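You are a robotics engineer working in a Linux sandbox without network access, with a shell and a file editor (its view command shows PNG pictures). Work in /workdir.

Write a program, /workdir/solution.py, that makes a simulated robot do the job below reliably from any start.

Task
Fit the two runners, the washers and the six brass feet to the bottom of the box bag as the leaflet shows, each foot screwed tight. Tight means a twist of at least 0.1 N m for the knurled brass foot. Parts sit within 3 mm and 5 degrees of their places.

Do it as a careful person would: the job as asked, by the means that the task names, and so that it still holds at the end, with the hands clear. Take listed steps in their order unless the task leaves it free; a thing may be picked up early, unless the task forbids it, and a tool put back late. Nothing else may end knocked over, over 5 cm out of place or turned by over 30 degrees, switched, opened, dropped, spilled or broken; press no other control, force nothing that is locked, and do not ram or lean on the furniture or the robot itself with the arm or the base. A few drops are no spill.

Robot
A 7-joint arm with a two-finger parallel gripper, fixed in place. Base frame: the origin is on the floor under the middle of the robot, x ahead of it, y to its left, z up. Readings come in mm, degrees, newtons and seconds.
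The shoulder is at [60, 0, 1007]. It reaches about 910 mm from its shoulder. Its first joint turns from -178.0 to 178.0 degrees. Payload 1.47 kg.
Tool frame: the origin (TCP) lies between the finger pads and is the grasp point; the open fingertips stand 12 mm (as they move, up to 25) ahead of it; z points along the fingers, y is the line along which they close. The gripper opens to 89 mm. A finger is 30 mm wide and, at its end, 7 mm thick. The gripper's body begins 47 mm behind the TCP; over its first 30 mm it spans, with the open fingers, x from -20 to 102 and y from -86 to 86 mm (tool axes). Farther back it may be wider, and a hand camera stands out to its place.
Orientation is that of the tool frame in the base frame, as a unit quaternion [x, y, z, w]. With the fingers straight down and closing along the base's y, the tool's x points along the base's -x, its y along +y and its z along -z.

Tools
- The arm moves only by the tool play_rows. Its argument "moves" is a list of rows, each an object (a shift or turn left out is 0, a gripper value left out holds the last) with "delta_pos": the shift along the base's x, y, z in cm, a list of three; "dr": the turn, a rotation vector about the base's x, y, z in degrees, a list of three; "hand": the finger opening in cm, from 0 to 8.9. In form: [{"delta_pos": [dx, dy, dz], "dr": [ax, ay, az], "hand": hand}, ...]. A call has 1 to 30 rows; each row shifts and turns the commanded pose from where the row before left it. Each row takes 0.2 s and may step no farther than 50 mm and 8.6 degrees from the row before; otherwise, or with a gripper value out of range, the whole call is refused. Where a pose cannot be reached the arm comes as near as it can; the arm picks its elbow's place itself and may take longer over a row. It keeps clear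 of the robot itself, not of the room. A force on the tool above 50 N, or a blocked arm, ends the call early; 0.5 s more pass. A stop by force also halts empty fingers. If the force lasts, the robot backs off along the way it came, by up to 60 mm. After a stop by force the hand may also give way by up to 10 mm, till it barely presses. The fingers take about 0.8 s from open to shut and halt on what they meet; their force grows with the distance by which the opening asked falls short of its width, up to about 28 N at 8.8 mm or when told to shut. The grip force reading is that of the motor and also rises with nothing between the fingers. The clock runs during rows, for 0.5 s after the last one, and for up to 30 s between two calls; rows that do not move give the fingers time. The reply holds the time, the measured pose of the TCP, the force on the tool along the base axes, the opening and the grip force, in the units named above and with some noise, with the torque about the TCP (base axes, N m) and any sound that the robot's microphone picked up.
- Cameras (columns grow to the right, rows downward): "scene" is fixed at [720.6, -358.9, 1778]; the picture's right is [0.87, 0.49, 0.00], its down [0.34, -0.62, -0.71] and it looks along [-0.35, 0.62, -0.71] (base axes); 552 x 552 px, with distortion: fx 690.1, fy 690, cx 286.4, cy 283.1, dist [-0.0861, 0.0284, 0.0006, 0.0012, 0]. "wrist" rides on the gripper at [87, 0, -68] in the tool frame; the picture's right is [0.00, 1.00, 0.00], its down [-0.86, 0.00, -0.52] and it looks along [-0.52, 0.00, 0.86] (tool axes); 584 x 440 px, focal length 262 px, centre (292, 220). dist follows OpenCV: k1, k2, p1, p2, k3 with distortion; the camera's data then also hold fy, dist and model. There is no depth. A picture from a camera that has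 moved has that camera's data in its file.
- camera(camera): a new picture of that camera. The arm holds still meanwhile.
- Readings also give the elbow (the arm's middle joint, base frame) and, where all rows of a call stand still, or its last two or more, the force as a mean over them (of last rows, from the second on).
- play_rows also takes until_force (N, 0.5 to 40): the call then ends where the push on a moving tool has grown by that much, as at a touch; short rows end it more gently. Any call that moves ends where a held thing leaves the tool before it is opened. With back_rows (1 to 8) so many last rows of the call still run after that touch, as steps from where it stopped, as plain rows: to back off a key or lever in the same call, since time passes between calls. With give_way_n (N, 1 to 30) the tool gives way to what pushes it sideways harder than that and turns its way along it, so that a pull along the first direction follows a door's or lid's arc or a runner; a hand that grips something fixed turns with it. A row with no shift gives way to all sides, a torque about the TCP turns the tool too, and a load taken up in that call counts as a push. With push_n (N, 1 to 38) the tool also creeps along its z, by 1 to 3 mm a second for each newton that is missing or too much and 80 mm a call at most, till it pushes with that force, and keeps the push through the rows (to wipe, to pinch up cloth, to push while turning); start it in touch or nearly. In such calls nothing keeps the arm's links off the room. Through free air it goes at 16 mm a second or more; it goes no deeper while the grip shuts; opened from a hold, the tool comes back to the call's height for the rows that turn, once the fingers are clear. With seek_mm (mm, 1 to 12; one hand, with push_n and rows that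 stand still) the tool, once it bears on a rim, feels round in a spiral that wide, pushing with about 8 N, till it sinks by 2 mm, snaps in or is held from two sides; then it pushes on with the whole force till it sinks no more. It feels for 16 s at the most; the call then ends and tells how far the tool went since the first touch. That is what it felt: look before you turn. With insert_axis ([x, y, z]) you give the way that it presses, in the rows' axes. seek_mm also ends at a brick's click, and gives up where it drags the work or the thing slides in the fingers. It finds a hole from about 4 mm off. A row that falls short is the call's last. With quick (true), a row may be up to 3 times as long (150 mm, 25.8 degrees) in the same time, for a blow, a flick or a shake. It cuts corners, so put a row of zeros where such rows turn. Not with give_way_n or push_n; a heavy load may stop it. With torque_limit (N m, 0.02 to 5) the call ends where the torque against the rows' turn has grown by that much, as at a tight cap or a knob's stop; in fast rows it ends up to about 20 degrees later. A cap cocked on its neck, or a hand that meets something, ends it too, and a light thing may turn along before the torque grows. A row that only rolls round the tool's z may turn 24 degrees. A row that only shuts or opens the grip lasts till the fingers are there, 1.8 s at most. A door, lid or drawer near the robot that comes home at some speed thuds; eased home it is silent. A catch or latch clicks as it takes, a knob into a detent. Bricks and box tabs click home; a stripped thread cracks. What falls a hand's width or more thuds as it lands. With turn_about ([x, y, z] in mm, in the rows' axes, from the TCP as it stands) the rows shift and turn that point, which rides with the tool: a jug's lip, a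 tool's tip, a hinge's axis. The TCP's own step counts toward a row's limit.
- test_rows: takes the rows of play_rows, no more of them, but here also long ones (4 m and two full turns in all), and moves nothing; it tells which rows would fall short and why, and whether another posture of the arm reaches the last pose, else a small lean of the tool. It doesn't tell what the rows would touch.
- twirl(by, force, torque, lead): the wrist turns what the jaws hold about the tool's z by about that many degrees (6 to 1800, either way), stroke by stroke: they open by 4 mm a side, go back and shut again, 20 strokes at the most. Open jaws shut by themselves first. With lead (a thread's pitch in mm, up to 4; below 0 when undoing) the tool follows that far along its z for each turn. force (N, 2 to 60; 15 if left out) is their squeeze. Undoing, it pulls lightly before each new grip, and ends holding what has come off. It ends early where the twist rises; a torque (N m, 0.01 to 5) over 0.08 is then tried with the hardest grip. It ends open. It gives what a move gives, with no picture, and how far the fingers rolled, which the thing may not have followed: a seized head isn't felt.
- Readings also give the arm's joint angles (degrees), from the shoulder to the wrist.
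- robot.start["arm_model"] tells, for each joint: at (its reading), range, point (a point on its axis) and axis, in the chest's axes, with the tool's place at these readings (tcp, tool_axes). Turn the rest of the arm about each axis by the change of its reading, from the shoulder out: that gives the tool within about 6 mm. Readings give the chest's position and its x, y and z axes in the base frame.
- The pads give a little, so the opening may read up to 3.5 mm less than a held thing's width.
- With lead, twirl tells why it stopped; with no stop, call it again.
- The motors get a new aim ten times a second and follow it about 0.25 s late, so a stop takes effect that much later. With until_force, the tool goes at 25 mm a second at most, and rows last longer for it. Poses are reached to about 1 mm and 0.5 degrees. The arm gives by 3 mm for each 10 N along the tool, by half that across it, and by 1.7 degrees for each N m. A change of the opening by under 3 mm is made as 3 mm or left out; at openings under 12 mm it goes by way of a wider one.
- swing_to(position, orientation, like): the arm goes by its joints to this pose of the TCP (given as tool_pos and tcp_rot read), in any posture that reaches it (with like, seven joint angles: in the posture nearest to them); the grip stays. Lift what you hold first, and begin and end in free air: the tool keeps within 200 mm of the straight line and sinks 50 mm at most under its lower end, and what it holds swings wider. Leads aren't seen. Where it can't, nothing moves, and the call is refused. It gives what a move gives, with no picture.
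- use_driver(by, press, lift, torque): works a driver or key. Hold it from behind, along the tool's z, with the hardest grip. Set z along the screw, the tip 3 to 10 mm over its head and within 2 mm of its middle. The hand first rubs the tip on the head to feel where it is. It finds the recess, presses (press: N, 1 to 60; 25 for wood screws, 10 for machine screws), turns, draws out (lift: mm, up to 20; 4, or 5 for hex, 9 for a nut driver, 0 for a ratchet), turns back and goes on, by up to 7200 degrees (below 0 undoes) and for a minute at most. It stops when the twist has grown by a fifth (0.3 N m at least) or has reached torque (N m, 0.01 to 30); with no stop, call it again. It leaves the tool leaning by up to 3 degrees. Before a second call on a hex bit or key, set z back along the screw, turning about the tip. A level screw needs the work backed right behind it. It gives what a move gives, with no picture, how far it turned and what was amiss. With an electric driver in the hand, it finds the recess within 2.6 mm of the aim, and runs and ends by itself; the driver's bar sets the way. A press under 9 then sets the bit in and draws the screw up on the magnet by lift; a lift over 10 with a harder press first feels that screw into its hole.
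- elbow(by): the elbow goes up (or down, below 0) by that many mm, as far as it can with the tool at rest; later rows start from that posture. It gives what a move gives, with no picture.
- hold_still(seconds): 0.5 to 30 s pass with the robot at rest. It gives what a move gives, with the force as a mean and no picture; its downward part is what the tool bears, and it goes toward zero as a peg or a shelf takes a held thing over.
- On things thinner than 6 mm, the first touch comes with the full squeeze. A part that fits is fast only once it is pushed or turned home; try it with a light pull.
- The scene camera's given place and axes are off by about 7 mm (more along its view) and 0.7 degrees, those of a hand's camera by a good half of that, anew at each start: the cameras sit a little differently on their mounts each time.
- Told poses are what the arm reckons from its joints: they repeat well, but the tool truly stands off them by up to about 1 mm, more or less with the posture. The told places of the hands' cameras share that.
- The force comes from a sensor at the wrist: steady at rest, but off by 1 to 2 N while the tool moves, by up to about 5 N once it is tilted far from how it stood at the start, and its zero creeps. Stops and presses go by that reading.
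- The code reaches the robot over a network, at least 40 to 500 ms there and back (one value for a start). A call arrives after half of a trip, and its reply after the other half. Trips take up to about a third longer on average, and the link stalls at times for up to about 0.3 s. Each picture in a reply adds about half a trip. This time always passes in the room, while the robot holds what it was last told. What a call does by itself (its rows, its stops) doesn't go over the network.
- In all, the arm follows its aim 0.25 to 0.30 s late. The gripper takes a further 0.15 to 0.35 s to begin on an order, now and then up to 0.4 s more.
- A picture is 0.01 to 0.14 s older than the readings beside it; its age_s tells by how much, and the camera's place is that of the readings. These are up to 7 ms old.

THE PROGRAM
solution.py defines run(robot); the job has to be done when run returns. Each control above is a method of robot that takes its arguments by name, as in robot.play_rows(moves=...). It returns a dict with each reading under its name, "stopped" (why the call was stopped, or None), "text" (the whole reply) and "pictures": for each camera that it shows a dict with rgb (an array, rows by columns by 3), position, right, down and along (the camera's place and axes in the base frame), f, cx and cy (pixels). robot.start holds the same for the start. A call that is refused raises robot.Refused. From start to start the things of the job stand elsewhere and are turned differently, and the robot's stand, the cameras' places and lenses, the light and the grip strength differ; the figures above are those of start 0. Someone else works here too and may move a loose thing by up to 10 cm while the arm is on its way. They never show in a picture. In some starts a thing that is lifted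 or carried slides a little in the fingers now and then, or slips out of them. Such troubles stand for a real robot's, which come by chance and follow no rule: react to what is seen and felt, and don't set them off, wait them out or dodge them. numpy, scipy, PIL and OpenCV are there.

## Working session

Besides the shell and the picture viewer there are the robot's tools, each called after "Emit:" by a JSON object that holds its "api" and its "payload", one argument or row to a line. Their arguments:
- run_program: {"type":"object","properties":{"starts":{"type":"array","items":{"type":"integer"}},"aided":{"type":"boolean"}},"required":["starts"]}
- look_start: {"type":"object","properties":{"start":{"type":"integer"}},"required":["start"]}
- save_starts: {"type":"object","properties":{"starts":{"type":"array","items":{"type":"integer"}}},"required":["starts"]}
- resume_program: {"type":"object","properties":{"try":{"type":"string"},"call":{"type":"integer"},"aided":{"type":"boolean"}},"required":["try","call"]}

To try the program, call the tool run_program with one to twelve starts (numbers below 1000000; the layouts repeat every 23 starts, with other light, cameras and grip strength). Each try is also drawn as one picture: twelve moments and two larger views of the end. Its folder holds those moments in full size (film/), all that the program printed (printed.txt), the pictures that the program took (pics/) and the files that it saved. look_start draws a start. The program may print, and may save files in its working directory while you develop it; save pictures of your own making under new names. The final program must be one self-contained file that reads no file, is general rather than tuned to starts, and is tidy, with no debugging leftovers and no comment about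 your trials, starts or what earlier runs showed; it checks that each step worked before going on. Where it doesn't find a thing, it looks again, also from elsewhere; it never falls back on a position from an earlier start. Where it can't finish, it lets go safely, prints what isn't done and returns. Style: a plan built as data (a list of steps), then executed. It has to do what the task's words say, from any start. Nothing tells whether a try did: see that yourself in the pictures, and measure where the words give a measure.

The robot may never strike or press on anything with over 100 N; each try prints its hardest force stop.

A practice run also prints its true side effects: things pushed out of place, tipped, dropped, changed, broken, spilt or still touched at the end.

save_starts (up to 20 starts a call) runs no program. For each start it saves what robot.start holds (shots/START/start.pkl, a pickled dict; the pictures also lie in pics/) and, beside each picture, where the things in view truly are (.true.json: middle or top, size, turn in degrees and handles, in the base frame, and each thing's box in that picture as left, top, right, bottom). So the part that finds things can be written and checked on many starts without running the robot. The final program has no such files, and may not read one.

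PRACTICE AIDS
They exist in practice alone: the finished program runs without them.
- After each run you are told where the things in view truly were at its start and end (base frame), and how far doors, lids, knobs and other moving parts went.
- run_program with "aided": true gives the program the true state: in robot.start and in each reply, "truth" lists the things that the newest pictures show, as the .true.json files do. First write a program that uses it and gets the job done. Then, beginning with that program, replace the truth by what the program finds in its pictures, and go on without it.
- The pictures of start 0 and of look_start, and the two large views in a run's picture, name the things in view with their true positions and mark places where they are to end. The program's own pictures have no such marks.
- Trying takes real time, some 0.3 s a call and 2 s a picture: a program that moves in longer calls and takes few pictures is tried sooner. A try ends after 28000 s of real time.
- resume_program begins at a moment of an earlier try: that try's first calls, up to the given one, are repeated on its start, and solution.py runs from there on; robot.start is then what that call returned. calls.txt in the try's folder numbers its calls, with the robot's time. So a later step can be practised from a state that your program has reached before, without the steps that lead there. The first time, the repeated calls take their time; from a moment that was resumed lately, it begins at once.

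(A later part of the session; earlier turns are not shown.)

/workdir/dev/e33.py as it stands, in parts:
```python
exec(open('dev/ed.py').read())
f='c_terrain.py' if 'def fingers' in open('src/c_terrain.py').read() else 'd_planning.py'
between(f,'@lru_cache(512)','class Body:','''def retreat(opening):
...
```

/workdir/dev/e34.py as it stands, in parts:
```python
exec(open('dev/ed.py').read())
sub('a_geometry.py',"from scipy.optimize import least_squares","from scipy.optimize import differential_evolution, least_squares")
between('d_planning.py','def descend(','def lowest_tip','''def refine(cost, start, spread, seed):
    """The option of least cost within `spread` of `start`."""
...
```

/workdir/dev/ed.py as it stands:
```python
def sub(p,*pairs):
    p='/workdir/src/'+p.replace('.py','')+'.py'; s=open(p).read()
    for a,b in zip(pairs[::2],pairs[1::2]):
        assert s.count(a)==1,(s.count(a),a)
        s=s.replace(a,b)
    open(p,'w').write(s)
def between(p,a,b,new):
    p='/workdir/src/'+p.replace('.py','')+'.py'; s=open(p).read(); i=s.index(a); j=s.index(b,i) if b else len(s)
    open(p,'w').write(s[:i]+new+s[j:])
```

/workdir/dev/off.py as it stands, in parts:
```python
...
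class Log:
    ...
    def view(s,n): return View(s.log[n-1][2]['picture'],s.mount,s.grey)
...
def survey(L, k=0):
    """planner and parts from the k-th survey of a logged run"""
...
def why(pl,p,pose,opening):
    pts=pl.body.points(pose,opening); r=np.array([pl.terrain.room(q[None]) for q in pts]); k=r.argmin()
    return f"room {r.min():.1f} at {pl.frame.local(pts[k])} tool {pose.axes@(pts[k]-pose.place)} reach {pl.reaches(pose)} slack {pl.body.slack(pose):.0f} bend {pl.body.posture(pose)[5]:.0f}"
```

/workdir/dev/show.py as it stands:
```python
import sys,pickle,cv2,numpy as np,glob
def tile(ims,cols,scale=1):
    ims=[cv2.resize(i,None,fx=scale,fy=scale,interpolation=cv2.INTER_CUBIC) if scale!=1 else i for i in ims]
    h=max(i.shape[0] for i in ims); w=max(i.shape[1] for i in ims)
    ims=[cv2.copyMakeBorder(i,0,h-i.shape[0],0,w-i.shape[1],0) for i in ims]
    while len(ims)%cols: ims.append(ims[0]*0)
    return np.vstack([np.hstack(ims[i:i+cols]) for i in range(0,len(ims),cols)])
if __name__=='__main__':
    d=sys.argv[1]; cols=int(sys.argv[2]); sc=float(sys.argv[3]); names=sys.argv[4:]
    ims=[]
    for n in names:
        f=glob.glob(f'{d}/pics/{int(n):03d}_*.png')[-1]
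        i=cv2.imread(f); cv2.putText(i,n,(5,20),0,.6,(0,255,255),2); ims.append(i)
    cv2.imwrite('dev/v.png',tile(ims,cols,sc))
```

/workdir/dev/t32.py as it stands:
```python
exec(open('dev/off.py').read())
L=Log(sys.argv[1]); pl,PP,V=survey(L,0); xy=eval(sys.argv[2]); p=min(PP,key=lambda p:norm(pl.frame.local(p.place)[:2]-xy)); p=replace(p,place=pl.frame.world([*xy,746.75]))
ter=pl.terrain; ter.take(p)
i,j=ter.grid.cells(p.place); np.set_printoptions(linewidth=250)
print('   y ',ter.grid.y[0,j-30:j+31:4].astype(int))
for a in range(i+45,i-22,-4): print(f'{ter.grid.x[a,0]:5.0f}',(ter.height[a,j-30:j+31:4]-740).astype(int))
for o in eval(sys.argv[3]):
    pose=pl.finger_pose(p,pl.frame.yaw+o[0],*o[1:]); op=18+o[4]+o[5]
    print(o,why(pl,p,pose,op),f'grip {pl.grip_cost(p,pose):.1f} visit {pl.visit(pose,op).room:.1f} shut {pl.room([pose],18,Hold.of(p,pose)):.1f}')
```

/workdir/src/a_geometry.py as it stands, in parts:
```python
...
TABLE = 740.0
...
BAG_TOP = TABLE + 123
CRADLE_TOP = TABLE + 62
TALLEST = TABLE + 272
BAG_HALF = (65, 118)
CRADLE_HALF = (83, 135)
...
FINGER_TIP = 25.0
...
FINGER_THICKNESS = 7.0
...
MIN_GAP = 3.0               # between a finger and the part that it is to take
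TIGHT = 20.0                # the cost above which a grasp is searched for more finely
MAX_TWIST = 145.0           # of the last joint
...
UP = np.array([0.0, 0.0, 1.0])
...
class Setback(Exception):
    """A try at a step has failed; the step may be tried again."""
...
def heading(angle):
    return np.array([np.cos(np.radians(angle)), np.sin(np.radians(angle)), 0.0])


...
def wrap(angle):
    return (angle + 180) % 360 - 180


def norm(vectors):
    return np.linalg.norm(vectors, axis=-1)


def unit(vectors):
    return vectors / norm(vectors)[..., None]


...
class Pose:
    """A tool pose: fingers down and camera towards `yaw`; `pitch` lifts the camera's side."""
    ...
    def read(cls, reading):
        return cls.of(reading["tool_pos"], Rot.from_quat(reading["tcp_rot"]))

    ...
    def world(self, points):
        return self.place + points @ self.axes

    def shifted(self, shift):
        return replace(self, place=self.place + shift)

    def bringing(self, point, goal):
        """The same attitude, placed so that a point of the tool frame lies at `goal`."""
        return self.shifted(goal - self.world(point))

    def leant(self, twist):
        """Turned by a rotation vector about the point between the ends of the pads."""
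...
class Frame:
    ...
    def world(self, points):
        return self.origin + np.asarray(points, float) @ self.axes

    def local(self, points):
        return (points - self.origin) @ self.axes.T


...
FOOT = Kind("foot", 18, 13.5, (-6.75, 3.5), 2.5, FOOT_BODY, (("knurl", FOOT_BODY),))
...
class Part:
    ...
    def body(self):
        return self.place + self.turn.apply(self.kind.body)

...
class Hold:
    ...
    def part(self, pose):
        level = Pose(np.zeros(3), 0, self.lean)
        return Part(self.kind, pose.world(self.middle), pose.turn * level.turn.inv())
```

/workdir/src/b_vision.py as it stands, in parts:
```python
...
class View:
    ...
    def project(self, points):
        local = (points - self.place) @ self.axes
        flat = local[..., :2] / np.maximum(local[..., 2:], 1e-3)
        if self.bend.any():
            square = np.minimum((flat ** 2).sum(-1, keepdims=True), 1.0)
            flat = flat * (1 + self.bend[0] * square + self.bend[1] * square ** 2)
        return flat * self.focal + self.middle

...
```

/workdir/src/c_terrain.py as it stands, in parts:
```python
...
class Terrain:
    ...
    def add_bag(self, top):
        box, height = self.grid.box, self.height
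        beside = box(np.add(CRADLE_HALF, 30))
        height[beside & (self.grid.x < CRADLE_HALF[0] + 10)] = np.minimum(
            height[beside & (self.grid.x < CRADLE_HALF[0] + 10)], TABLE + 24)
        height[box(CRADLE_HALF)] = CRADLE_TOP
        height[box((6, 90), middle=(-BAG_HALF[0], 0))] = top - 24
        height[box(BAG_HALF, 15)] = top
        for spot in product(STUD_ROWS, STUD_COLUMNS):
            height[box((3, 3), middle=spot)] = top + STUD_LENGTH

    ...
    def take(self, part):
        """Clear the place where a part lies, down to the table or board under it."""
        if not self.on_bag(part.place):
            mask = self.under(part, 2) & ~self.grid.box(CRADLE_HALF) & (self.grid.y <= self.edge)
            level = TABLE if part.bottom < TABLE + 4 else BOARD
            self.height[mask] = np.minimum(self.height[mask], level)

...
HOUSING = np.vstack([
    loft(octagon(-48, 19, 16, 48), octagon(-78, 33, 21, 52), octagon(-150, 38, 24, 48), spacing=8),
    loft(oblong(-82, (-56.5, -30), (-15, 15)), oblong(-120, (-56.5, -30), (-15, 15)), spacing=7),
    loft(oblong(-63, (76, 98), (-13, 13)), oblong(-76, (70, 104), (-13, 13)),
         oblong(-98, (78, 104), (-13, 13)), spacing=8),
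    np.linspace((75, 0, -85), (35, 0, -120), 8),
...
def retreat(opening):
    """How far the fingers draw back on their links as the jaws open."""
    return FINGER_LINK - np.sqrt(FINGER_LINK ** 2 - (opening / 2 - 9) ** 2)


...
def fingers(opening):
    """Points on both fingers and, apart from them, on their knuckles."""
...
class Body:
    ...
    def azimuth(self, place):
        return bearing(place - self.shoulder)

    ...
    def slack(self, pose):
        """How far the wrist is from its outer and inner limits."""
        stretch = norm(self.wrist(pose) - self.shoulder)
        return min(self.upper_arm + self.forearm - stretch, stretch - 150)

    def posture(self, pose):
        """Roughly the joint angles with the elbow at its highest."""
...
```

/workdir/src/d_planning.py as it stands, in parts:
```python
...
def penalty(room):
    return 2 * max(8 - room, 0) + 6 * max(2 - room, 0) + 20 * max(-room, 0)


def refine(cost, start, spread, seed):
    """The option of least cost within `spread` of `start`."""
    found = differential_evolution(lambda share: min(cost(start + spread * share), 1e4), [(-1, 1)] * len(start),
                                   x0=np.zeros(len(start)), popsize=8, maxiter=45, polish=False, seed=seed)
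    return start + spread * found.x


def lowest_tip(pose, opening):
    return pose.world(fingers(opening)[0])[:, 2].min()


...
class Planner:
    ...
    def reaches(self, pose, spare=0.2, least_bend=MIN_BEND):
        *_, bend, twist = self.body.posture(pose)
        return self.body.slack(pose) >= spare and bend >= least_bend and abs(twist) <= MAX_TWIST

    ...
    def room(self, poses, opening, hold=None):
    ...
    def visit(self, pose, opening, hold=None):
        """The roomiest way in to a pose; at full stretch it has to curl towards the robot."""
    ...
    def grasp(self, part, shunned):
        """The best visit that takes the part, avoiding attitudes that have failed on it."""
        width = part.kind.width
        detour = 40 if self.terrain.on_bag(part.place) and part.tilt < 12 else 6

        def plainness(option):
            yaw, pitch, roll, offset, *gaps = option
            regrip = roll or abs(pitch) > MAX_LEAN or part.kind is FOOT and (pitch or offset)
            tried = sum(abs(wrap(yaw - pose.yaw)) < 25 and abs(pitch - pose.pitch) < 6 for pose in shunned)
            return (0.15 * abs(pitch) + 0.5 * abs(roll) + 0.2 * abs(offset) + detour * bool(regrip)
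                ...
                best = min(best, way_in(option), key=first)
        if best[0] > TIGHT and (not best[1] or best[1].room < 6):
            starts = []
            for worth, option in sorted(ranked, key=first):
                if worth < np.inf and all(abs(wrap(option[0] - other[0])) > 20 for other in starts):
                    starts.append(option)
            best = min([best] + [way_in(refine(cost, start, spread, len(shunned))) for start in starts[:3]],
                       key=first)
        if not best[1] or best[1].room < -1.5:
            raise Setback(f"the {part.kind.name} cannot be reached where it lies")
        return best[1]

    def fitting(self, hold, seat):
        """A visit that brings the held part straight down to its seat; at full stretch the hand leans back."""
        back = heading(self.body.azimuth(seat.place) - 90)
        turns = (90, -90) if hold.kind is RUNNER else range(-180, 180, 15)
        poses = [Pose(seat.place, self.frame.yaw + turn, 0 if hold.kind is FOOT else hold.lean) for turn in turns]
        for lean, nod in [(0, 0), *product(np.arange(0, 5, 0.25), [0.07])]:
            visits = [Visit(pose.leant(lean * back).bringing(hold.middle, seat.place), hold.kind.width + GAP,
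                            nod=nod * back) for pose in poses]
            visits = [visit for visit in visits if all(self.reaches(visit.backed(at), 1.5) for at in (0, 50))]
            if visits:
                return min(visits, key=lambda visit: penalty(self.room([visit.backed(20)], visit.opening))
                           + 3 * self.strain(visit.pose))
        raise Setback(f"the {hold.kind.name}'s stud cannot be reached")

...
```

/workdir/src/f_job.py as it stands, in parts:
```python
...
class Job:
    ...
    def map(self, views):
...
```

```bash
cd /workdir; cat > dev/t54.py <<'E'
exec(open('dev/off.py').read())
from scipy.optimize import differential_evolution as de
run,xy,top={'a':('022_start5',(108.7,79.2),753.5),'b':('032_start30',(93,114),758)}[sys.argv[1]]
L=Log(run); pl,PP,V=survey(L,0 if sys.argv[1]=='a' else 5)
p=Part(FOOT,pl.frame.world([*xy,746.75])); pl.terrain.take(p); body=pl.body
print('shoulder',pl.frame.local(body.shoulder),'arm',body.upper_arm+body.forearm,body.hand_length,body.wrist_offset)
def rbox(P,half,rad,top):
    q=np.abs(P[:,:2])-half+rad; d=norm(np.maximum(q,0))+np.minimum(q.max(1),0)-rad; h=P[:,2]-top
    return np.hypot(np.maximum(d,0),np.maximum(h,0))+np.minimum(np.maximum(d,h),0)
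def true_room(pose,op):
    fi,kn=fingers(op); T=np.vstack([fi,kn,HOUSING]); P=pl.frame.local(pose.world(T))
    bag=rbox(P,np.array(BAG_HALF),15,863); cr=np.minimum(rbox(P-[0,105,0],np.array([83,30]),0.1,802),rbox(P,np.array([83,135]),0.1,756))
    leaf=pl.terrain.room(pose.world(T)[P[:,0]>125]) if (P[:,0]>125).any() else 30
    d=np.minimum(np.minimum(bag,cr),P[:,2]-739); k=d.argmin(); return min(d[k],leaf),T[k],P[k],bag.min(),cr.min(),leaf
def make(o,side):
    yaw,pitch,roll,off,op,tx,ty=o; op=round(op)
    pose=Pose(p.place,pl.frame.yaw+yaw,pitch,roll)
    tip=np.array([off,side*(op/2+3.5),25-retreat(op)])
    return pose.bringing(tip,pl.frame.world([*xy,top])),op,unit(np.array([tx,ty,1.]))@pl.frame.axes
def f(o,side,show=False):
    pose,op,way=make(o,side)
    poses=[pose.shifted(way*a) for a in range(0,131,13)]
    R=[true_room(a,op) for a in poses]; r=min(R,key=lambda r:r[0]); sl=min(body.slack(a) for a in poses)
    if show: print(side,np.round(o,1),[np.round(x,1).tolist() for x in r],f'slack {sl:.1f} end {R[0][0]:.1f} bend {body.posture(pose)[5]:.0f}',flush=True)
    return 3*max(0.6-sl,0)-r[0]
for side,lo,hi in eval(sys.argv[2]):
    r=de(f,[(lo,hi),(-30,56),(-45,45),(-13,13),(0,89),(-.5,.5),(-.8,.8)],args=(side,),maxiter=60,popsize=10,seed=1,polish=False,tol=0.001); f(r.x,side,True)
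E
(timeout 550 python3 dev/t54.py a "[(1,-60,60),(-1,-60,60),(1,60,150),(-1,-150,-60)]" > /tmp/a.txt &  timeout 550 python3 dev/t54.py b "[(1,-60,60),(-1,-60,60),(1,60,150),(-1,-150,-60)]" > /tmp/b.txt; wait); cat /tmp/a.txt /tmp/b.txt
```

```text
shoulder [-611.7 -166.9 1007. ] arm 648.8368150483068 246.74678999999998 76.02932956847836
1 [-35.5 -11.1  33.3 -12.3  86.4  -0.   -0.4] [7.3, [-56.5, 15.0, -88.3], [72.3, 69.0, 862.3], 7.3, 18.5, 7.400000095367432] slack 1.4 end 7.3 bend 51
-1 [ 43.2  21.    8.5 -11.9  53.5   0.   -0.6] [3.0, [-56.5, -15.0, -113.7], [68.0, -7.4, 860.6], 3.0, 9.3, 3.9000000953674316] slack 1.3 end 3.0 bend 58
1 [131.8  29.3 -25.1   9.    0.6   0.   -0.7] [-11.0, [22.5, -50.0, -114.0], [54.0, -21.0, 849.4], -11.0, 12.1, 39.0] slack 2.4 end -11.0 bend 62
-1 [-115.3  -28.7  -10.7   12.7    0.3   -0.1   -0.3] [-14.4, [21.0, 52.0, -78.0], [50.6, 39.7, 846.6], -14.4, 10.8, 42.099998474121094] slack 1.3 end -14.4 bend 64
shoulder [-593.9 -225.1 1007.1] arm 648.8448976294835 246.77577000000002 75.94511617438674
1 [-20.2  -0.2  23.3 -11.3  54.9  -0.2   0.1] [-3.3, [-24.1, 44.0, -92.4], [61.7, 64.8, 857.8], -3.3, -2.7, -3.200000047683716] slack 1.2 end -3.3 bend 57
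-1 [ 45.8   5.2 -39.3 -12.8  27.4  -0.2   0.2] [-8.7, [-15.0, -13.5, -12.8], [74.3, 125.1, 789.0], -8.6, -8.7, 23.0] slack 1.6 end -8.7 bend 58
1 [ 66.3   2.6 -11.1 -12.9  31.4  -0.3   0. ] [-9.0, [-56.5, -15.0, -82.0], [24.4, 91.7, 854.0], -9.0, -9.0, 59.0] slack 0.7 end -9.0 bend 66
-1 [-89.8   6.4  15.2  11.8   0.4  -0.2  -0.1] [-12.8, [10.7, 11.2, -8.6], [70.2, 118.1, 785.6], -12.6, -12.8, 30] slack 3.1 end -12.8 bend 62
```

```bash
cd /workdir; cat > dev/t55.py <<'E'
exec(open('dev/off.py').read())
L=Log('022_start5'); pl,PP,V=survey(L,0)
print([ (p.kind.name[0],pl.frame.local(p.place).round().tolist()) for p in PP])
p=min(PP,key=lambda p:norm(pl.frame.local(p.place)[:2]-(108.7,79.2))); pl.terrain.take(p)
for xy in eval(sys.argv[1]):
    t0=time.time(); q=Part(FOOT,pl.frame.world([*xy,746.75]))
    try:
        v=pl.grasp(q,[]); print(xy,f'yaw {wrap(v.pose.yaw-pl.frame.yaw):.0f} p {v.pose.pitch:.0f} r {v.pose.roll:.0f} o {v.opening:.0f} room {v.room:.1f} slack {pl.body.slack(v.pose):.0f}',f'{time.time()-t0:.0f}s',flush=True)
    except Setback as e: print(xy,'no',f'{time.time()-t0:.0f}s',flush=True)
E
python3 dev/t32.py 022_start5 "(108.7,79.2)" "[]"; (timeout 500 python3 dev/t55.py "[(109,100),(109,120),(109,140),(109,160),(100,180),(125,79),(125,110),(125,140)]" > /tmp/a.txt &  timeout 500 python3 dev/t55.py "[(109,55),(109,30),(109,0),(109,-40),(109,-80),(120,55),(120,20),(120,-20)]" > /tmp/b.txt; wait); cat /tmp/a.txt /tmp/b.txt
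```

```text
   y  [ 20  28  36  44  52  60  68  76  84  92 100 108 116 124 132 140]
  198 [40 40 40 48 48 48 48 56 56 56 64 64 64 64 72 72]
  190 [24 24 32 32 32 32 40 40 40 48 48 48 48 56 56 56]
  182 [ 8 16 16 16 16 24 24 24 32 32 32 32 40 40 40 40]
  174 [ 0  0  0  0  8  8  8 16 16 16 16 24 24 24 24 32]
  166 [ 0  0  0  0  0  0  0  0  0  0  8  8  8  8 16 16]
  158 [0 0 0 0 0 0 0 0 0 0 0 0 0 0 0 0]
  150 [0 0 0 0 0 0 0 0 0 0 0 0 0 0 0 0]
  142 [0 0 0 0 0 0 0 0 0 0 0 0 0 0 0 0]
  134 [0 0 0 0 0 0 0 0 0 0 0 0 0 0 0 0]
  126 [0 0 0 0 0 0 0 0 0 0 0 0 0 0 0 0]
  118 [0 0 0 0 0 0 0 0 0 0 0 0 0 0 0 0]
  110 [0 0 0 0 0 0 0 0 0 0 0 0 0 0 0 0]
  102 [0 0 0 0 0 0 0 0 0 0 0 0 0 0 0 0]
   94 [0 0 0 0 0 0 0 0 0 0 0 0 0 0 0 0]
   86 [0 0 0 0 0 8 0 0 0 0 0 0 0 0 0 0]
   78 [62 62 62 62 62 62 62 62 62 62 62 62 62 62 62  0]
   70 [62 62 62 62 62 62 62 62 62 62 62 62 62 62 62  0]
[('r', [-181.0, -24.0, 759.0]), ('r', [-125.0, -29.0, 759.0]), ('w', [-102.0, 176.0, 757.0]), ('w', [-18.0, -189.0, 757.0]), ('w', [42.0, -185.0, 758.0]), ('w', [-42.0, 182.0, 758.0]), ('w', [18.0, 188.0, 757.0]), ('w', [-78.0, -193.0, 757.0]), ('w', [-149.0, 61.0, 754.0]), ('f', [-136.0, -284.0, 748.0]), ('f', [-166.0, -169.0, 747.0]), ('f', [109.0, 79.0, 747.0]), ('f', [138.0, -177.0, 747.0]), ('f', [-199.0, 171.0, 746.0]), ('f', [-16.0, 299.0, 747.0])]
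(109, 100) no 37s
(109, 120) no 36s
(109, 140) yaw 17 p 17 r -0 o 77 room 0.7 slack 1 36s
(109, 160) yaw -0 p 22 r -0 o 58 room 5.1 slack 1 23s
(100, 180) yaw 28 p 20 r -0 o 37 room 8.1 slack 8 27s
(125, 79) yaw 45 p 20 r 4 o 50 room 0.6 slack 1 28s
(125, 110) no 36s
(125, 140) yaw 11 p 21 r -4 o 64 room 1.6 slack 1 40s
[('r', [-181.0, -24.0, 759.0]), ('r', [-125.0, -29.0, 759.0]), ('w', [-102.0, 176.0, 757.0]), ('w', [-18.0, -189.0, 757.0]), ('w', [42.0, -185.0, 758.0]), ('w', [-42.0, 182.0, 758.0]), ('w', [18.0, 188.0, 757.0]), ('w', [-78.0, -193.0, 757.0]), ('w', [-149.0, 61.0, 754.0]), ('f', [-136.0, -284.0, 748.0]), ('f', [-166.0, -169.0, 747.0]), ('f', [109.0, 79.0, 747.0]), ('f', [138.0, -177.0, 747.0]), ('f', [-199.0, 171.0, 746.0]), ('f', [-16.0, 299.0, 747.0])]
(109, 55) no 37s
(109, 30) no 38s
(109, 0) no 40s
(109, -40) yaw 38 p 7 r -0 o 77 room -0.4 slack 1 43s
(109, -80) yaw 35 p 6 r 0 o 60 room 3.3 slack 3 38s
(120, 55) yaw 44 p 16 r 0 o 64 room -0.7 slack 1 36s
(120, 20) yaw 45 p 14 r 2 o 56 room 0.6 slack 1 32s
(120, -20) yaw 42 p 11 r 0 o 62 room 3.5 slack 1 41s
```

```bash
cd /workdir; grep -n "rubber" src/*.py; (timeout 500 python3 dev/t55.py "[(135,79),(145,79),(135,55),(145,55),(155,55),(132,30),(145,30)]" > /tmp/a.txt &  timeout 500 python3 dev/t55.py "[(130,0),(142,0),(155,20),(135,110),(148,110),(135,140),(155,79)]" > /tmp/b.txt; wait); tail -n +2 /tmp/a.txt; tail -n +2 /tmp/b.txt
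```

```text
src/a_geometry.py:216:WASHER = Kind("washer", 24, 4, (-2, 2), -3.0, WASHER_BODY, (("rubber", WASHER_BODY),))
src/b_vision.py:89:    def rubber(self):
(135, 79) yaw 46 p 18 r -0 o 42 room 0.0 slack 1 26s
(145, 79) yaw 45 p 20 r -0 o 26 room 0.4 slack 1 27s
(135, 55) yaw 45 p 17 r 0 o 46 room 2.9 slack 1 33s
(145, 55) yaw 65 p 30 r 3 o 27 room 4.0 slack 1 32s
(155, 55) yaw 9 p 18 r 3 o 49 room 1.1 slack 1 24s
(132, 30) yaw 45 p 15 r 0 o 46 room 5.1 slack 1 27s
(145, 30) yaw 46 p 17 r 0 o 30 room 6.5 slack 2 32s
(130, 0) yaw 45 p 12 r -0 o 44 room 6.5 slack 1 29s
(142, 0) yaw 45 p 16 r 0 o 30 room 5.3 slack 7 12s
(155, 20) yaw 9 p 16 r 0 o 44 room 4.5 slack 1 28s
(135, 110) yaw 45 p 25 r 6 o 30 room -1.4 slack 1 30s
(148, 110) no 26s
(135, 140) yaw 8 p 24 r -1 o 46 room 2.4 slack 1 32s
(155, 79) no 28s
```

```bash
cd /workdir; cp -r src /tmp/src_before_drag; python3 - <<'E'
exec(open('dev/ed.py').read())
sub('d_planning','''        """The best visit that takes the part, avoiding attitudes that have failed on it."""''',
'''        """The best visit that takes the part, avoiding attitudes that have failed on it; None if there is none."""''')
sub('d_planning','''        if not best[1] or best[1].room < -1.5:
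            raise Setback(f"the {part.kind.name} cannot be reached where it lies")
        return best[1]
''','''        return best[1] if best[1] and best[1].room >= -1.5 else None

    def dragging(self, part, seed):
        """Visits along which one fingertip, pressed on top of a part, draws it to where there is more room."""
        crown, back = np.r_[part.place[:2], part.top], heading(self.body.azimuth(part.place) - 90)

        def stroke(option):
            yaw, pitch, roll, offset, opening, direction, lean = option
            pose, opening, shift = Pose(crown, yaw, pitch, roll), round(opening), DRAG * heading(direction)
            tip = np.array([offset, np.sign(roll) * (opening / 2 + FINGER_THICKNESS), FINGER_TIP - retreat(opening)])
            return [pose.leant(share * lean * back).bringing(tip, crown + share * shift)
                    for share in (0, 0.5, 1)], opening, shift

        def cost(option):
            poses, opening, shift = stroke(option)
            if not all(self.reaches(pose, -40) for pose in poses):
                return np.inf
            rooms = [self.room([pose], opening) for pose in poses]
            track = min(self.terrain.room(part.body + share * shift + 3 * UP) for share in (0.3, 0.6, 1, 1.3))
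            beyond = max(2 - min(map(self.body.slack, poses)), 0)
            sunk = max(crown[2] - 2 - lowest_tip(poses[0], opening), 0)
            return penalty(min(rooms)) + penalty(track) + 30 * (beyond + sunk) - rooms[-1]

        middle, spread = np.array([0, 10, 0, 0, 44, 0, 0]), np.array([45, 40, 38, 12, 44, 180, 12])
        options = [refine(cost, middle + np.eye(7)[0] * (self.frame.yaw + turn), spread, seed) for turn in (-45, 45)]
        poses, opening, _ = stroke(min(options, key=cost))
        visits = [self.visit(pose, opening) for pose in poses]
        if min(visits[0].room, visits[-1].room) < 0:
            raise Setback(f"the {part.kind.name} cannot be reached where it lies")
        return visits
''')
sub('a_geometry','''TIGHT = 20.0 ''','''DRAG = 55.0                 # how far a part is drawn when the jaws cannot get round it
TIGHT = 20.0 ''')
E
cat > dev/t56.py <<'E'
exec(open('dev/off.py').read())
run,k,xy=eval(sys.argv[1])
L=Log(run); pl,PP,V=survey(L,k)
p=min(PP,key=lambda p:norm(pl.frame.local(p.place)[:2]-xy)); pl.terrain.take(p); p=Part(FOOT,pl.frame.world([*xy,746.75]))
for seed in range(int(sys.argv[2])):
    t0=time.time()
    try:
        vs=pl.dragging(p,seed)
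        print(seed,f'{time.time()-t0:.0f}s')
        for v in vs: print('   ',pl.frame.local(v.pose.place),f'yaw {wrap(v.pose.yaw-pl.frame.yaw):.0f} p {v.pose.pitch:.0f} r {v.pose.roll:.0f} o {v.opening:.0f} room {v.room:.1f} {pl.room([v.pose],v.opening):.1f} slack {pl.body.slack(v.pose):.0f}',flush=True)
    except Setback as e: print(seed,'no',f'{time.time()-t0:.0f}s',flush=True)
E
(timeout 500 python3 dev/t56.py "'022_start5',0,(108.7,79.2)" 6 > /tmp/a.txt 2>&1 &  timeout 500 python3 dev/t56.py "'022_start5',0,(100,30)" 4 > /tmp/b.txt 2>&1; wait); cat /tmp/a.txt /tmp/b.txt
```

```text
0 12s
    [144.9  47.8 775.6] yaw 43 p 14 r -8 o 86 room 0.4 0.4 slack 5
    [146.9  20.4 775.2] yaw 43 p 14 r -8 o 86 room 3.7 3.7 slack 7
    [148.9  -6.9 774.8] yaw 43 p 13 r -7 o 86 room 3.9 3.9 slack 8
1 11s
    [142.7  49.5 774.5] yaw 43 p 15 r -4 o 78 room 1.2 2.1 slack 3
    [147.3  22.3 774.8] yaw 43 p 16 r -4 o 78 room 2.6 2.6 slack 7
    [151.9  -4.8 775.1] yaw 43 p 17 r -4 o 78 room 1.9 1.9 slack 11
2 13s
    [145.   46.4 774.3] yaw 44 p 14 r -8 o 88 room 0.4 1.6 slack 4
    [147.8  19.1 774.2] yaw 44 p 14 r -8 o 88 room 3.5 4.3 slack 7
    [150.6  -8.3 774.1] yaw 44 p 13 r -8 o 88 room 3.2 3.2 slack 9
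3 12s
    [139.9  52.8 775.4] yaw 44 p 16 r -1 o 68 room 0.6 2.0 slack 2
    [144.1  25.5 775.7] yaw 44 p 17 r -1 o 68 room 2.0 2.0 slack 8
    [148.3  -1.7 776.1] yaw 44 p 18 r -2 o 68 room 4.0 4.0 slack 13
4 12s
    [138.7  51.8 774.6] yaw 43 p 16 r -0 o 67 room 0.6 1.6 slack 2
    [140.5  24.4 774.6] yaw 43 p 16 r -0 o 67 room 2.3 3.3 slack 7
    [142.2  -3.1 774.6] yaw 43 p 16 r -0 o 67 room 4.0 5.0 slack 10
5 13s
    [138.1  57.1 777.5] yaw 46 p 16 r -1 o 60 room 0.4 1.2 slack 2
    [145.   30.4 778.7] yaw 46 p 19 r -3 o 60 room 2.4 2.4 slack 14
    [151.8   3.7 779.7] yaw 47 p 22 r -5 o 60 room 1.8 1.8 slack 23
0 no 11s
1 10s
    [138.6  -1.7 771.4] yaw 41 p 11 r -3 o 86 room 1.4 2.4 slack 3
    [143.3 -28.8 771.6] yaw 41 p 11 r -3 o 86 room 5.8 6.7 slack 5
    [148.1 -55.9 771.7] yaw 41 p 12 r -3 o 86 room 10.3 10.9 slack 5
2 12s
    [138.8  -1.8 771.7] yaw 41 p 10 r -4 o 87 room 1.0 1.9 slack 2
    [143.3 -29.  772.1] yaw 41 p 11 r -4 o 87 room 4.8 5.7 slack 7
    [147.8 -56.1 772.6] yaw 41 p 12 r -5 o 87 room 8.5 8.8 slack 10
3 12s
    [136.3  -2.2 771. ] yaw 40 p 11 r -2 o 83 room 0.2 1.5 slack 3
    [143.9 -28.6 771.9] yaw 40 p 13 r -3 o 83 room 6.2 6.2 slack 7
    [151.6 -55.  772.7] yaw 40 p 14 r -3 o 83 room 10.2 10.2 slack 11
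```

```bash
cd /workdir; cat > dev/t57.py <<'E'
exec(open('dev/off.py').read())
L=Log('022_start5'); pl,PP,V=survey(L,0); xy=(108.7,79.2)
p=min(PP,key=lambda p:norm(pl.frame.local(p.place)[:2]-xy)); pl.terrain.take(p); p=Part(FOOT,pl.frame.world([*xy,746.75]))
_r=refine; C=[]
def refine(cost,start,spread,seed):
    C.append(cost); r=_r(cost,start,spread,seed); print(r-np.eye(7)[0]*pl.frame.yaw,cost(r),flush=True); return r
try: pl.dragging(p,0); pl.dragging(p,1)
except Setback: pass
cost=C[0]; o=np.array([pl.frame.yaw-35.5,-11,33,-12,86,pl.frame.yaw-75,2]); print(cost(o))
r=refine(cost,o,np.array([10,10,8,1,3,40,8]),0)
yaw,pitch,roll,offset,opening,d,lean=r; opening=round(opening); crown=np.r_[p.place[:2],p.top]
tip = np.array([offset, np.sign(roll) * (opening / 2 + FINGER_THICKNESS), FINGER_TIP - retreat(opening)])
pose=Pose(crown,yaw,pitch,roll).bringing(tip,crown); print(why(pl,p,pose,opening), lowest_tip(pose,opening)-crown[2], pl.visit(pose,opening).room)
E
timeout 500 python3 dev/t57.py
```

```text
[-30.1  -5.7  35.  -11.9  87.5 -11.9  10.4] 86.94491016537813
[ 42.7  14.5  -8.  -10.7  86.5 -41.5  -1.8] 20.895948
[-28.6  -4.7  30.9 -11.7  81.1 -10.2   9.7] 39.33733141767402
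[ 42.7  15.5  -3.6 -10.3  77.5 -34.8   1.4] 10.815882
333.7306377459065
[-29.8  -3.8  31.  -12.9  88.6 -28.2   4. ] 14.723789
room 0.5 at [ 83.5  17.4 792.1] tool [ -6.7  88.1 -55.6] reach True slack 2 bend 51 -1.8718547567095811 0.44532943
```

```bash
cd /workdir; cat > dev/t58.py <<'E'
exec(open('dev/off.py').read())
L=Log('032_start30'); ims=[]
def box(im,v,xs,ys,zs,col,k):
    C=np.array(list(product(xs,ys,zs)),float); P=v.project(L.frame.world(C))*k+(k-1)/2
    for a,b in combinations(range(8),2):
        if (C[a]!=C[b]).sum()==1: cv2.line(im,tuple(P[a].round().astype(int).tolist()),tuple(P[b].round().astype(int).tolist()),col,1)
for n in (513,565,594,491):
    v=L.view(n); k=3; im=cv2.resize(np.clip(v.rgb*1.5,0,255).astype(np.uint8)[...,::-1].copy(),None,fx=k,fy=k,interpolation=cv2.INTER_CUBIC)
    box(im,v,(-83,83),(-135,135),(740,756),(0,255,0),k)
    for s in (1,-1):
        for t in (1,-1): box(im,v,(65*t,83*t),(75*s,135*s),(756,802),(255,255,0),k)
    c=(v.project(L.frame.world([75 if n!=491 else -75,40,770]))*k).astype(int); x0=int(np.clip(c[0]-450,0,584*k-900)); y0=int(np.clip(c[1]-330,0,440*k-660))
    ims.append(im[y0:y0+660,x0:x0+900])
cv2.imwrite('dev/v.png',tile(ims,2))
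E
python3 dev/t58.py
```

```text
(no output)
```

View /workdir/dev/v.png

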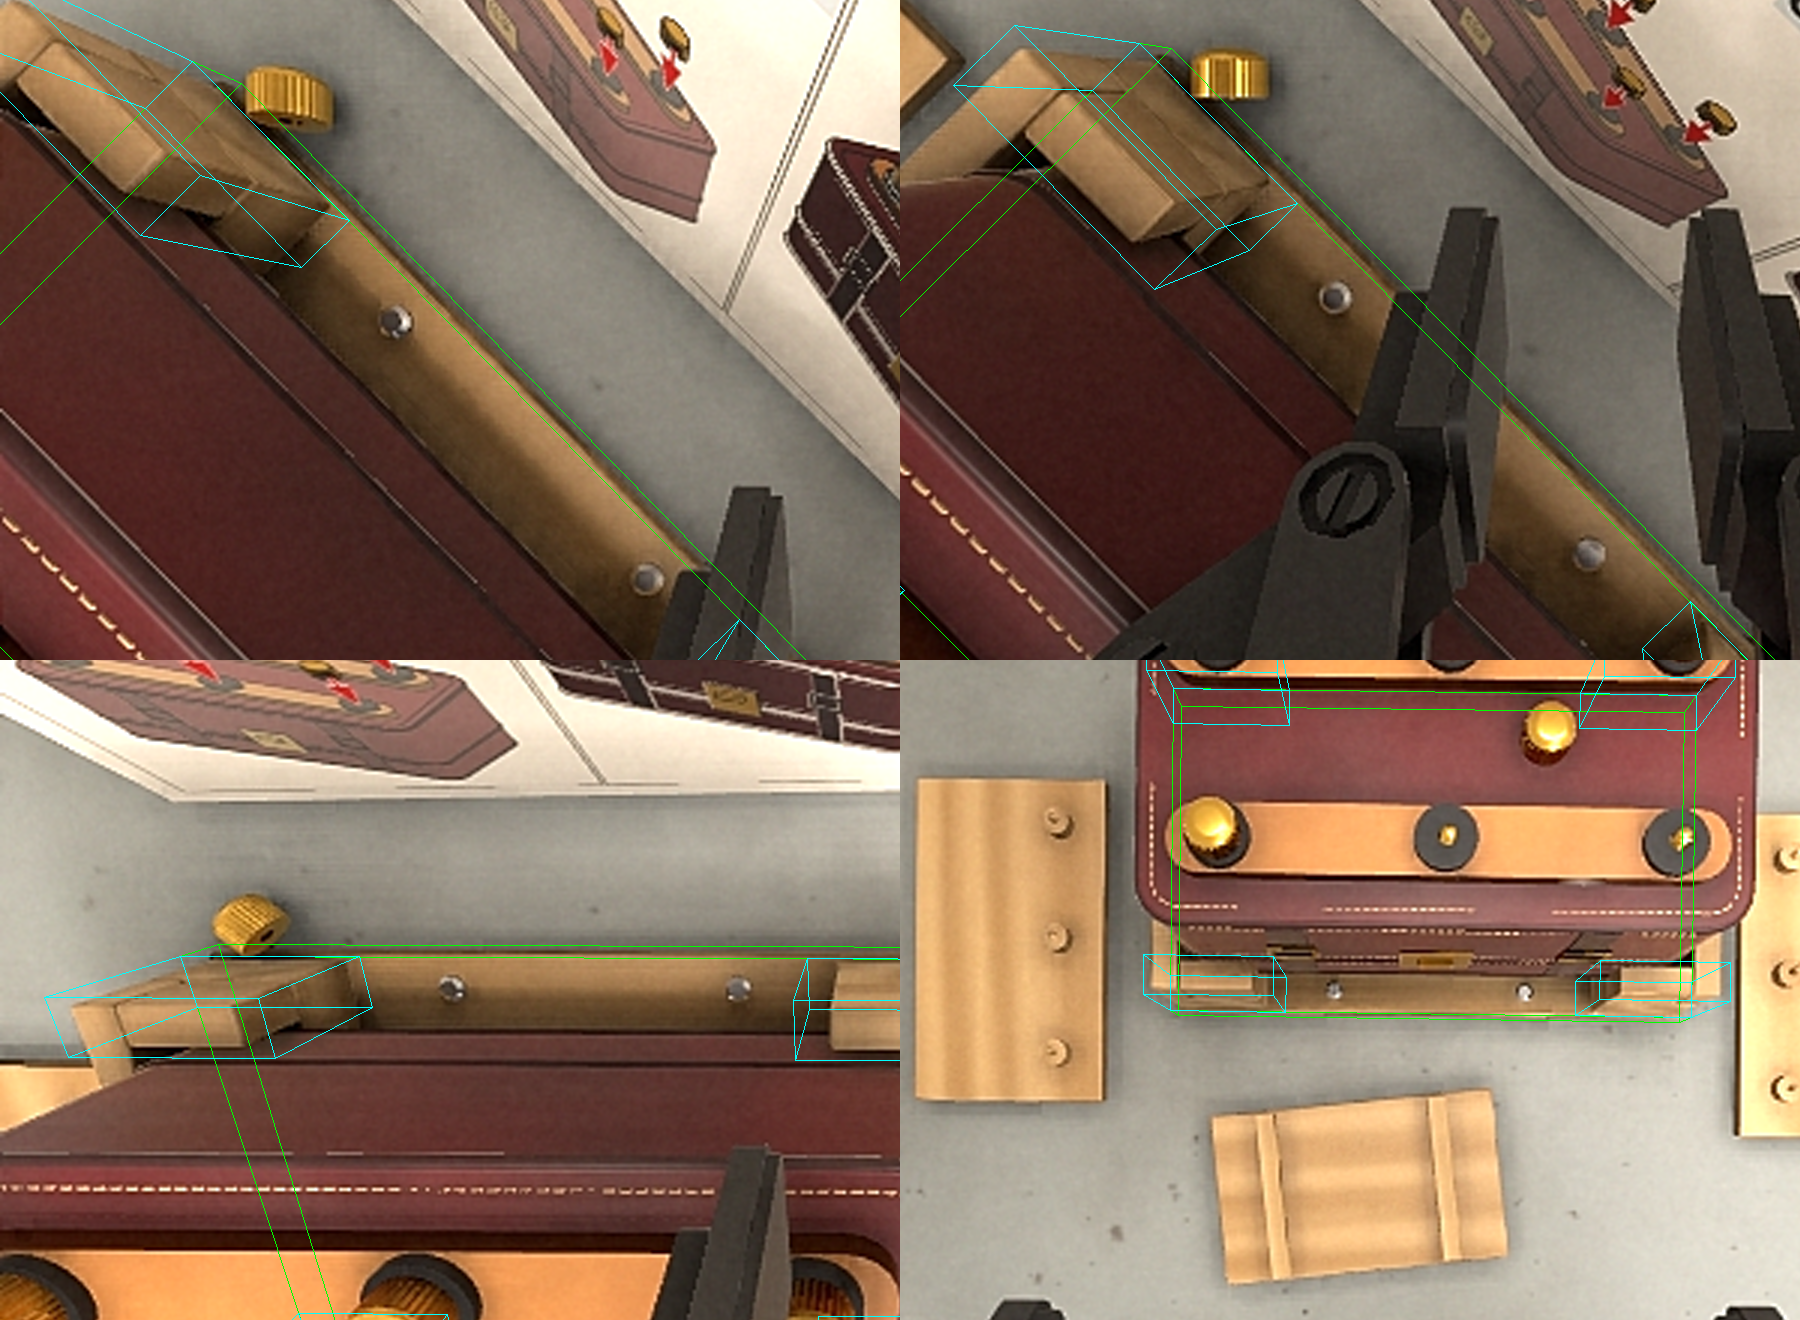

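```bash
cd /workdir; python3 - <<'E'
exec(open('dev/ed.py').read())
sub('c_terrain','''        height[box(CRADLE_HALF)] = CRADLE_TOP
''','''        height[box(CRADLE_HALF)] = CRADLE_TOP
        height[box((7, 72), middle=(CRADLE_HALF[0] - 7, 0))] = CRADLE_FLOOR
''')
sub('a_geometry','''CRADLE_TOP = ''','''CRADLE_FLOOR = TABLE + 16
CRADLE_TOP = ''')
between('d_planning','    def dragging(','    def fitting(','''    def dragging(self, part, seed):
        """Visits along which one fingertip, pressed on top of a part, draws it to where there is more room."""
        crown, back = np.r_[part.place[:2], part.top], heading(self.body.azimuth(part.place) - 90)

        def stroke(option):
            """The poses, each leant back as far as the arm needs, the opening and the part's shift."""
            yaw, pitch, roll, offset, opening, direction = option
            poses, opening, shift = [], round(opening), DRAG * heading(direction)
            tip = np.array([offset, np.sign(roll) * (opening / 2 + FINGER_THICKNESS), FINGER_TIP - retreat(opening)])
            for goal in crown + np.outer((0, 0.5, 1), shift):
                pose = Pose(goal, yaw, pitch, roll).bringing(tip, goal)
                for _ in range(3):
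                    pose = pose.leant(max(2 - self.body.slack(pose), 0) / 4.5 * back).bringing(tip, goal)
                poses.append(pose)
            return poses, opening, shift

        def cost(option):
            poses, opening, shift = stroke(option)
            if not all(map(self.reaches, poses)):
                return np.inf
            rooms = [self.room([pose], opening) for pose in poses]
            track = min(self.terrain.room(part.body + share * shift + 3 * UP) for share in (0.3, 0.6, 1, 1.3))
            sunk = max(crown[2] - 2.5 - lowest_tip(poses[0], opening), 0)
            return penalty(min(rooms)) + penalty(track) + 10 * sunk - 0.5 * rooms[-1]

        spread = np.array([45, 30, 19, 12, 44, 180])
        options = [refine(cost, np.array([self.frame.yaw + turn, 0, roll, 0, 44, self.frame.yaw]), spread, seed)
                   for turn, roll in product((-45, 45), (-19, 19))]
        poses, opening, _ = stroke(min(options, key=cost))
        visits = [self.visit(pose, opening) for pose in poses]
        if min(visits[0].room, visits[-1].room) < -0.5:
            raise Setback(f"the {part.kind.name} cannot be reached where it lies")
        return visits

''')
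E
sed -i 's/^for seed in range/_r=refine\ndef refine(cost,start,spread,seed):\n    r=_r(cost,start,spread,seed); print("     ",r-np.array([1,0,0,0,0,1])*pl.frame.yaw,round(cost(r),1),flush=True); return r\nfor seed in range/' dev/t56.py
(timeout 500 python3 dev/t56.py "'022_start5',0,(108.7,79.2)" 4 > /tmp/a.txt 2>&1 &  timeout 500 python3 dev/t55.py "[(109,79),(109,55),(109,30),(109,0),(125,79),(132,30)]" > /tmp/b.txt 2>&1; wait); cat /tmp/a.txt; tail -n +2 /tmp/b.txt; sed -n '/def dragging/,/def fitting/p' src/d_planning.py | tail -5
```

```text
      [-50.8 -29.6  -3.6 -11.4   0.  -94.9] 377.0
      [-37.8  -5.6  28.1 -10.9  86.8 -86. ] 0.1
      [ 42.6   2.9  -2.9 -11.6  85.5 -92.2] 8.1
      [  0.1  -8.1  38.  -11.8  16.4 -69.8] 282.2
0 25s
    [143.5 100.8 787.5] yaw -38 p -5 r 28 o 87 room 5.5 5.5 slack 2
    [145.6  73.4 787.4] yaw -38 p -6 r 28 o 87 room 7.6 7.6 slack 5
    [147.5  46.  787.4] yaw -38 p -6 r 28 o 87 room 9.7 9.7 slack 8
      [-51.  -29.8  -3.7 -12.    0.4 -63.1] 362.9
      [-40.8 -18.7   7.8 -12.   86.6 -91.5] 1.1
      [ 44.    8.6  -7.7 -10.3  87.7 -88.1] 8.1
      [  0.  -12.2  36.3 -11.9  13.8 -65.1] 277.4
1 25s
    [143.4 100.8 787.9] yaw -36 p -5 r 29 o 87 room 5.2 5.2 slack 2
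    [143.7  73.7 786.7] yaw -36 p -6 r 28 o 87 room 7.6 7.6 slack 2
    [143.7  46.4 785.7] yaw -37 p -7 r 26 o 87 room 8.9 8.9 slack 2
      [-49.3 -27.7  -1.6 -12.    0.2 -76.2] 370.1
      [-42.8 -20.7   3.1 -11.9  86.9 -92.3] 0.9
      [ 42.5  14.7  -2.8 -10.8  77.7 -87.4] 7.0
      [ 33.3  20.6  37.3 -12.    0.4 -64.1] 213.6
2 25s
    [143.7 100.6 787.7] yaw -37 p -5 r 29 o 87 room 5.6 5.6 slack 2
    [143.6  73.5 786.4] yaw -37 p -6 r 27 o 87 room 7.7 7.7 slack 2
    [143.3  46.3 785.3] yaw -37 p -7 r 26 o 87 room 8.1 8.1 slack 2
      [-51.2 -29.9  -4.1 -11.9   0.2 -62.7] 363.2
      [-38.1  -5.9  27.1 -11.7  85.8 -88.5] 0.3
      [ 42.4  15.3  -2.7 -11.6  76.6 -86.7] 7.2
      [ 33.5  10.9  37.9 -11.9   0.4 -63.7] 215.2
3 24s
    [143.8  99.9 787.5] yaw -38 p -5 r 28 o 86 room 5.6 5.6 slack 2
    [145.1  72.6 786.7] yaw -38 p -6 r 27 o 86 room 6.1 6.1 slack 3
    [145.8  45.1 786.7] yaw -38 p -6 r 27 o 86 room 8.8 8.8 slack 7
Traceback (most recent call last):
  File "/workdir/dev/t55.py", line 8, in <module>
    v=pl.grasp(q,[]); print(xy,f'yaw {wrap(v.pose.yaw-pl.frame.yaw):.0f} p {v.pose.pitch:.0f} r {v.pose.roll:.0f} o {v.opening:.0f} room {v.room:.1f} slack {pl.body.slack(v.pose):.0f}',f'{time.time()-t0:.0f}s',flush=True)
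                                           ^^^^^^
AttributeError: 'NoneType' object has no attribute 'pose'
        if min(visits[0].room, visits[-1].room) < -0.5:
            raise Setback(f"the {part.kind.name} cannot be reached where it lies")
        return visits

    def fitting(self, hold, seat):
```

```bash
cd /workdir; sed -i 's/v=pl.grasp(q,\[\]); print/v=pl.grasp(q,[]); v or (_ for _ in ()).throw(Setback("")); print/' dev/t55.py; (timeout 500 python3 dev/t55.py "[(109,79),(109,55),(109,25),(109,0),(109,-30),(100,-30)]" > /tmp/a.txt 2>&1 &  timeout 500 python3 dev/t55.py "[(125,79),(132,30),(120,25),(120,50),(145,40),(100,20)]" > /tmp/b.txt 2>&1; wait); tail -n +2 /tmp/a.txt; tail -n +2 /tmp/b.txt
```

```text
(109, 79) no 31s
(109, 55) no 32s
(109, 25) no 32s
(109, 0) yaw 41 p 11 r 3 o 60 room -1.5 slack 1 32s
(109, -30) no 34s
(100, -30) no 33s
(125, 79) yaw 45 p 20 r 4 o 50 room 0.6 slack 1 29s
(132, 30) yaw 45 p 15 r 0 o 45 room 5.1 slack 1 26s
(120, 25) yaw 45 p 13 r -0 o 58 room 0.6 slack 1 33s
(120, 50) yaw 46 p 15 r 1 o 54 room -1.1 slack 1 31s
(145, 40) yaw 44 p 17 r 0 o 29 room 5.6 slack 1 31s
(100, 20) no 31s
```

```bash
cd /workdir; python3 - <<'E'
exec(open('dev/ed.py').read())
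sub('d_planning','''            return penalty(min(rooms)) + penalty(track) + 10 * sunk - 0.5 * rooms[-1]
''','''            elbowroom = self.terrain.room(np.array([crown + shift + 80 * UP]))
            return penalty(min(rooms)) + penalty(track) + 10 * sunk - elbowroom
''')
E
(timeout 500 python3 dev/t56.py "'022_start5',0,(108.7,79.2)" 4 > /tmp/a.txt 2>&1 &  timeout 500 python3 dev/t56.py "'022_start5',0,(100,20)" 3 > /tmp/b.txt 2>&1; wait); cat /tmp/a.txt /tmp/b.txt
```

```text
      [-49.7 -29.   -1.  -11.1   0.2 -69.6] 315.1
      [-35.5  -7.   26.2 -11.9  82.2 -73.9] -50.2
      [ 42.   12.1  -2.  -11.8  75.3 -79.3] -41.5
      [  0.  -12.1  37.7 -11.9  18.6 -63.3] 218.8
0 25s
    [141.4  99.1 788.2] yaw -35 p -5 r 29 o 82 room 3.7 3.7 slack 2
    [148.7  72.6 788.5] yaw -35 p -5 r 29 o 82 room 4.9 4.9 slack 2
    [156.   46.  788.9] yaw -35 p -5 r 30 o 82 room 3.6 3.6 slack 2
      [-50.6 -29.5  -3.  -12.    0.2  70.8] 307.9
      [-35.9  -9.4  23.2 -11.2  82.7 -74.1] -49.9
      [ 42.1  15.4  -3.3 -11.8  76.7 -80.4] -41.2
      [  0.  -11.5  36.4 -11.8   5.1 -74.3] 225.3
1 25s
    [141.1  99.9 788.2] yaw -35 p -5 r 29 o 83 room 3.5 3.5 slack 2
    [148.4  73.4 788.5] yaw -35 p -5 r 29 o 83 room 6.9 6.9 slack 2
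    [155.6  46.8 788.9] yaw -35 p -5 r 30 o 83 room 3.8 3.8 slack 2
      [-50.2 -29.8  -2.9 -12.    0.4 -51.1] 311.7
      [-33.9  -7.9  26.9 -11.   87.9 -72.3] -50.0
      [ 42.1   8.4  -1.   -9.3  79.  -80.4] -40.8
      [ 33.5  21.2  37.  -11.9   0.1 -76.4] 162.4
2 25s
    [141.6 102.8 788.7] yaw -34 p -5 r 30 o 88 room 3.5 3.5 slack 2
    [149.6  76.4 789.1] yaw -33 p -5 r 31 o 88 room 4.8 4.8 slack 2
    [157.4  50.1 789.7] yaw -33 p -4 r 31 o 88 room 4.2 4.2 slack 2
      [-49.8 -29.1  -1.  -11.7   0.3 -49.7] 309.9
      [-41.1 -22.4   2.5 -11.4  85.4 -73.8] -50.1
      [ 43.   15.3  -3.7 -10.8  75.7 -79.8] -41.7
      [ 33.   19.8  37.9 -12.    0.1 -73.1] 154.8
3 25s
    [141.5 101.1 788.3] yaw -35 p -5 r 29 o 85 room 3.6 3.6 slack 2
    [148.9  74.6 788.6] yaw -35 p -5 r 29 o 85 room 6.4 6.4 slack 2
    [156.2  48.1 789.1] yaw -34 p -4 r 30 o 85 room 3.5 3.5 slack 2
      [-48.7 -26.4  -4.3 -12.    0.5  48.1] 360.6
      [-39.9  -9.7  13.6 -12.   81.5 -64.1] -51.1
      [ 39.6  -0.8  -0.7 -11.2  82.7  73.2] -38.9
      [  0.   -6.5  37.9 -12.   12.2 -42. ] 266.3
0 26s
    [136.1  41.4 783. ] yaw -39 p -5 r 20 o 81 room 1.1 4.2 slack 2
    [147.1  16.4 784.2] yaw -39 p -4 r 22 o 81 room 6.8 6.8 slack 2
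    [158.   -8.6 785.6] yaw -39 p -3 r 23 o 81 room 4.0 4.0 slack 2
      [-48.2 -25.   -4.2 -11.9   0.1 -57.4] 360.6
      [-39.3 -18.1   5.7 -11.8  87.3 -64.1] -50.4
      [ 40.2   1.   -2.5 -12.   87.7 -63.8] -50.0
      [ 34.6  13.2  38.  -12.    0.4  56.6] 246.4
1 26s
    [136.4  45.3 783.4] yaw -36 p -5 r 22 o 87 room 3.7 3.7 slack 2
    [147.4  20.3 784.7] yaw -36 p -4 r 24 o 87 room 9.5 9.5 slack 2
    [158.3  -4.7 786.2] yaw -36 p -3 r 25 o 87 room 4.1 4.1 slack 2
      [-49.4 -26.2  -6.8 -12.    0.1  56. ] 360.1
      [-41.9 -16.7   3.8 -11.1  81.7 -64. ] -51.1
      [ 40.1   3.9  -4.2 -11.4  87.8 -63.8] -49.1
      [  0.   -6.6  38.  -12.   13.5 -56.5] 266.8
2 25s
    [135.7  42.4 783. ] yaw -39 p -5 r 21 o 82 room 1.1 4.0 slack 2
    [146.8  17.5 784.3] yaw -39 p -4 r 22 o 82 room 6.7 6.7 slack 2
    [157.7  -7.6 785.7] yaw -38 p -3 r 24 o 82 room 4.3 4.3 slack 2
```

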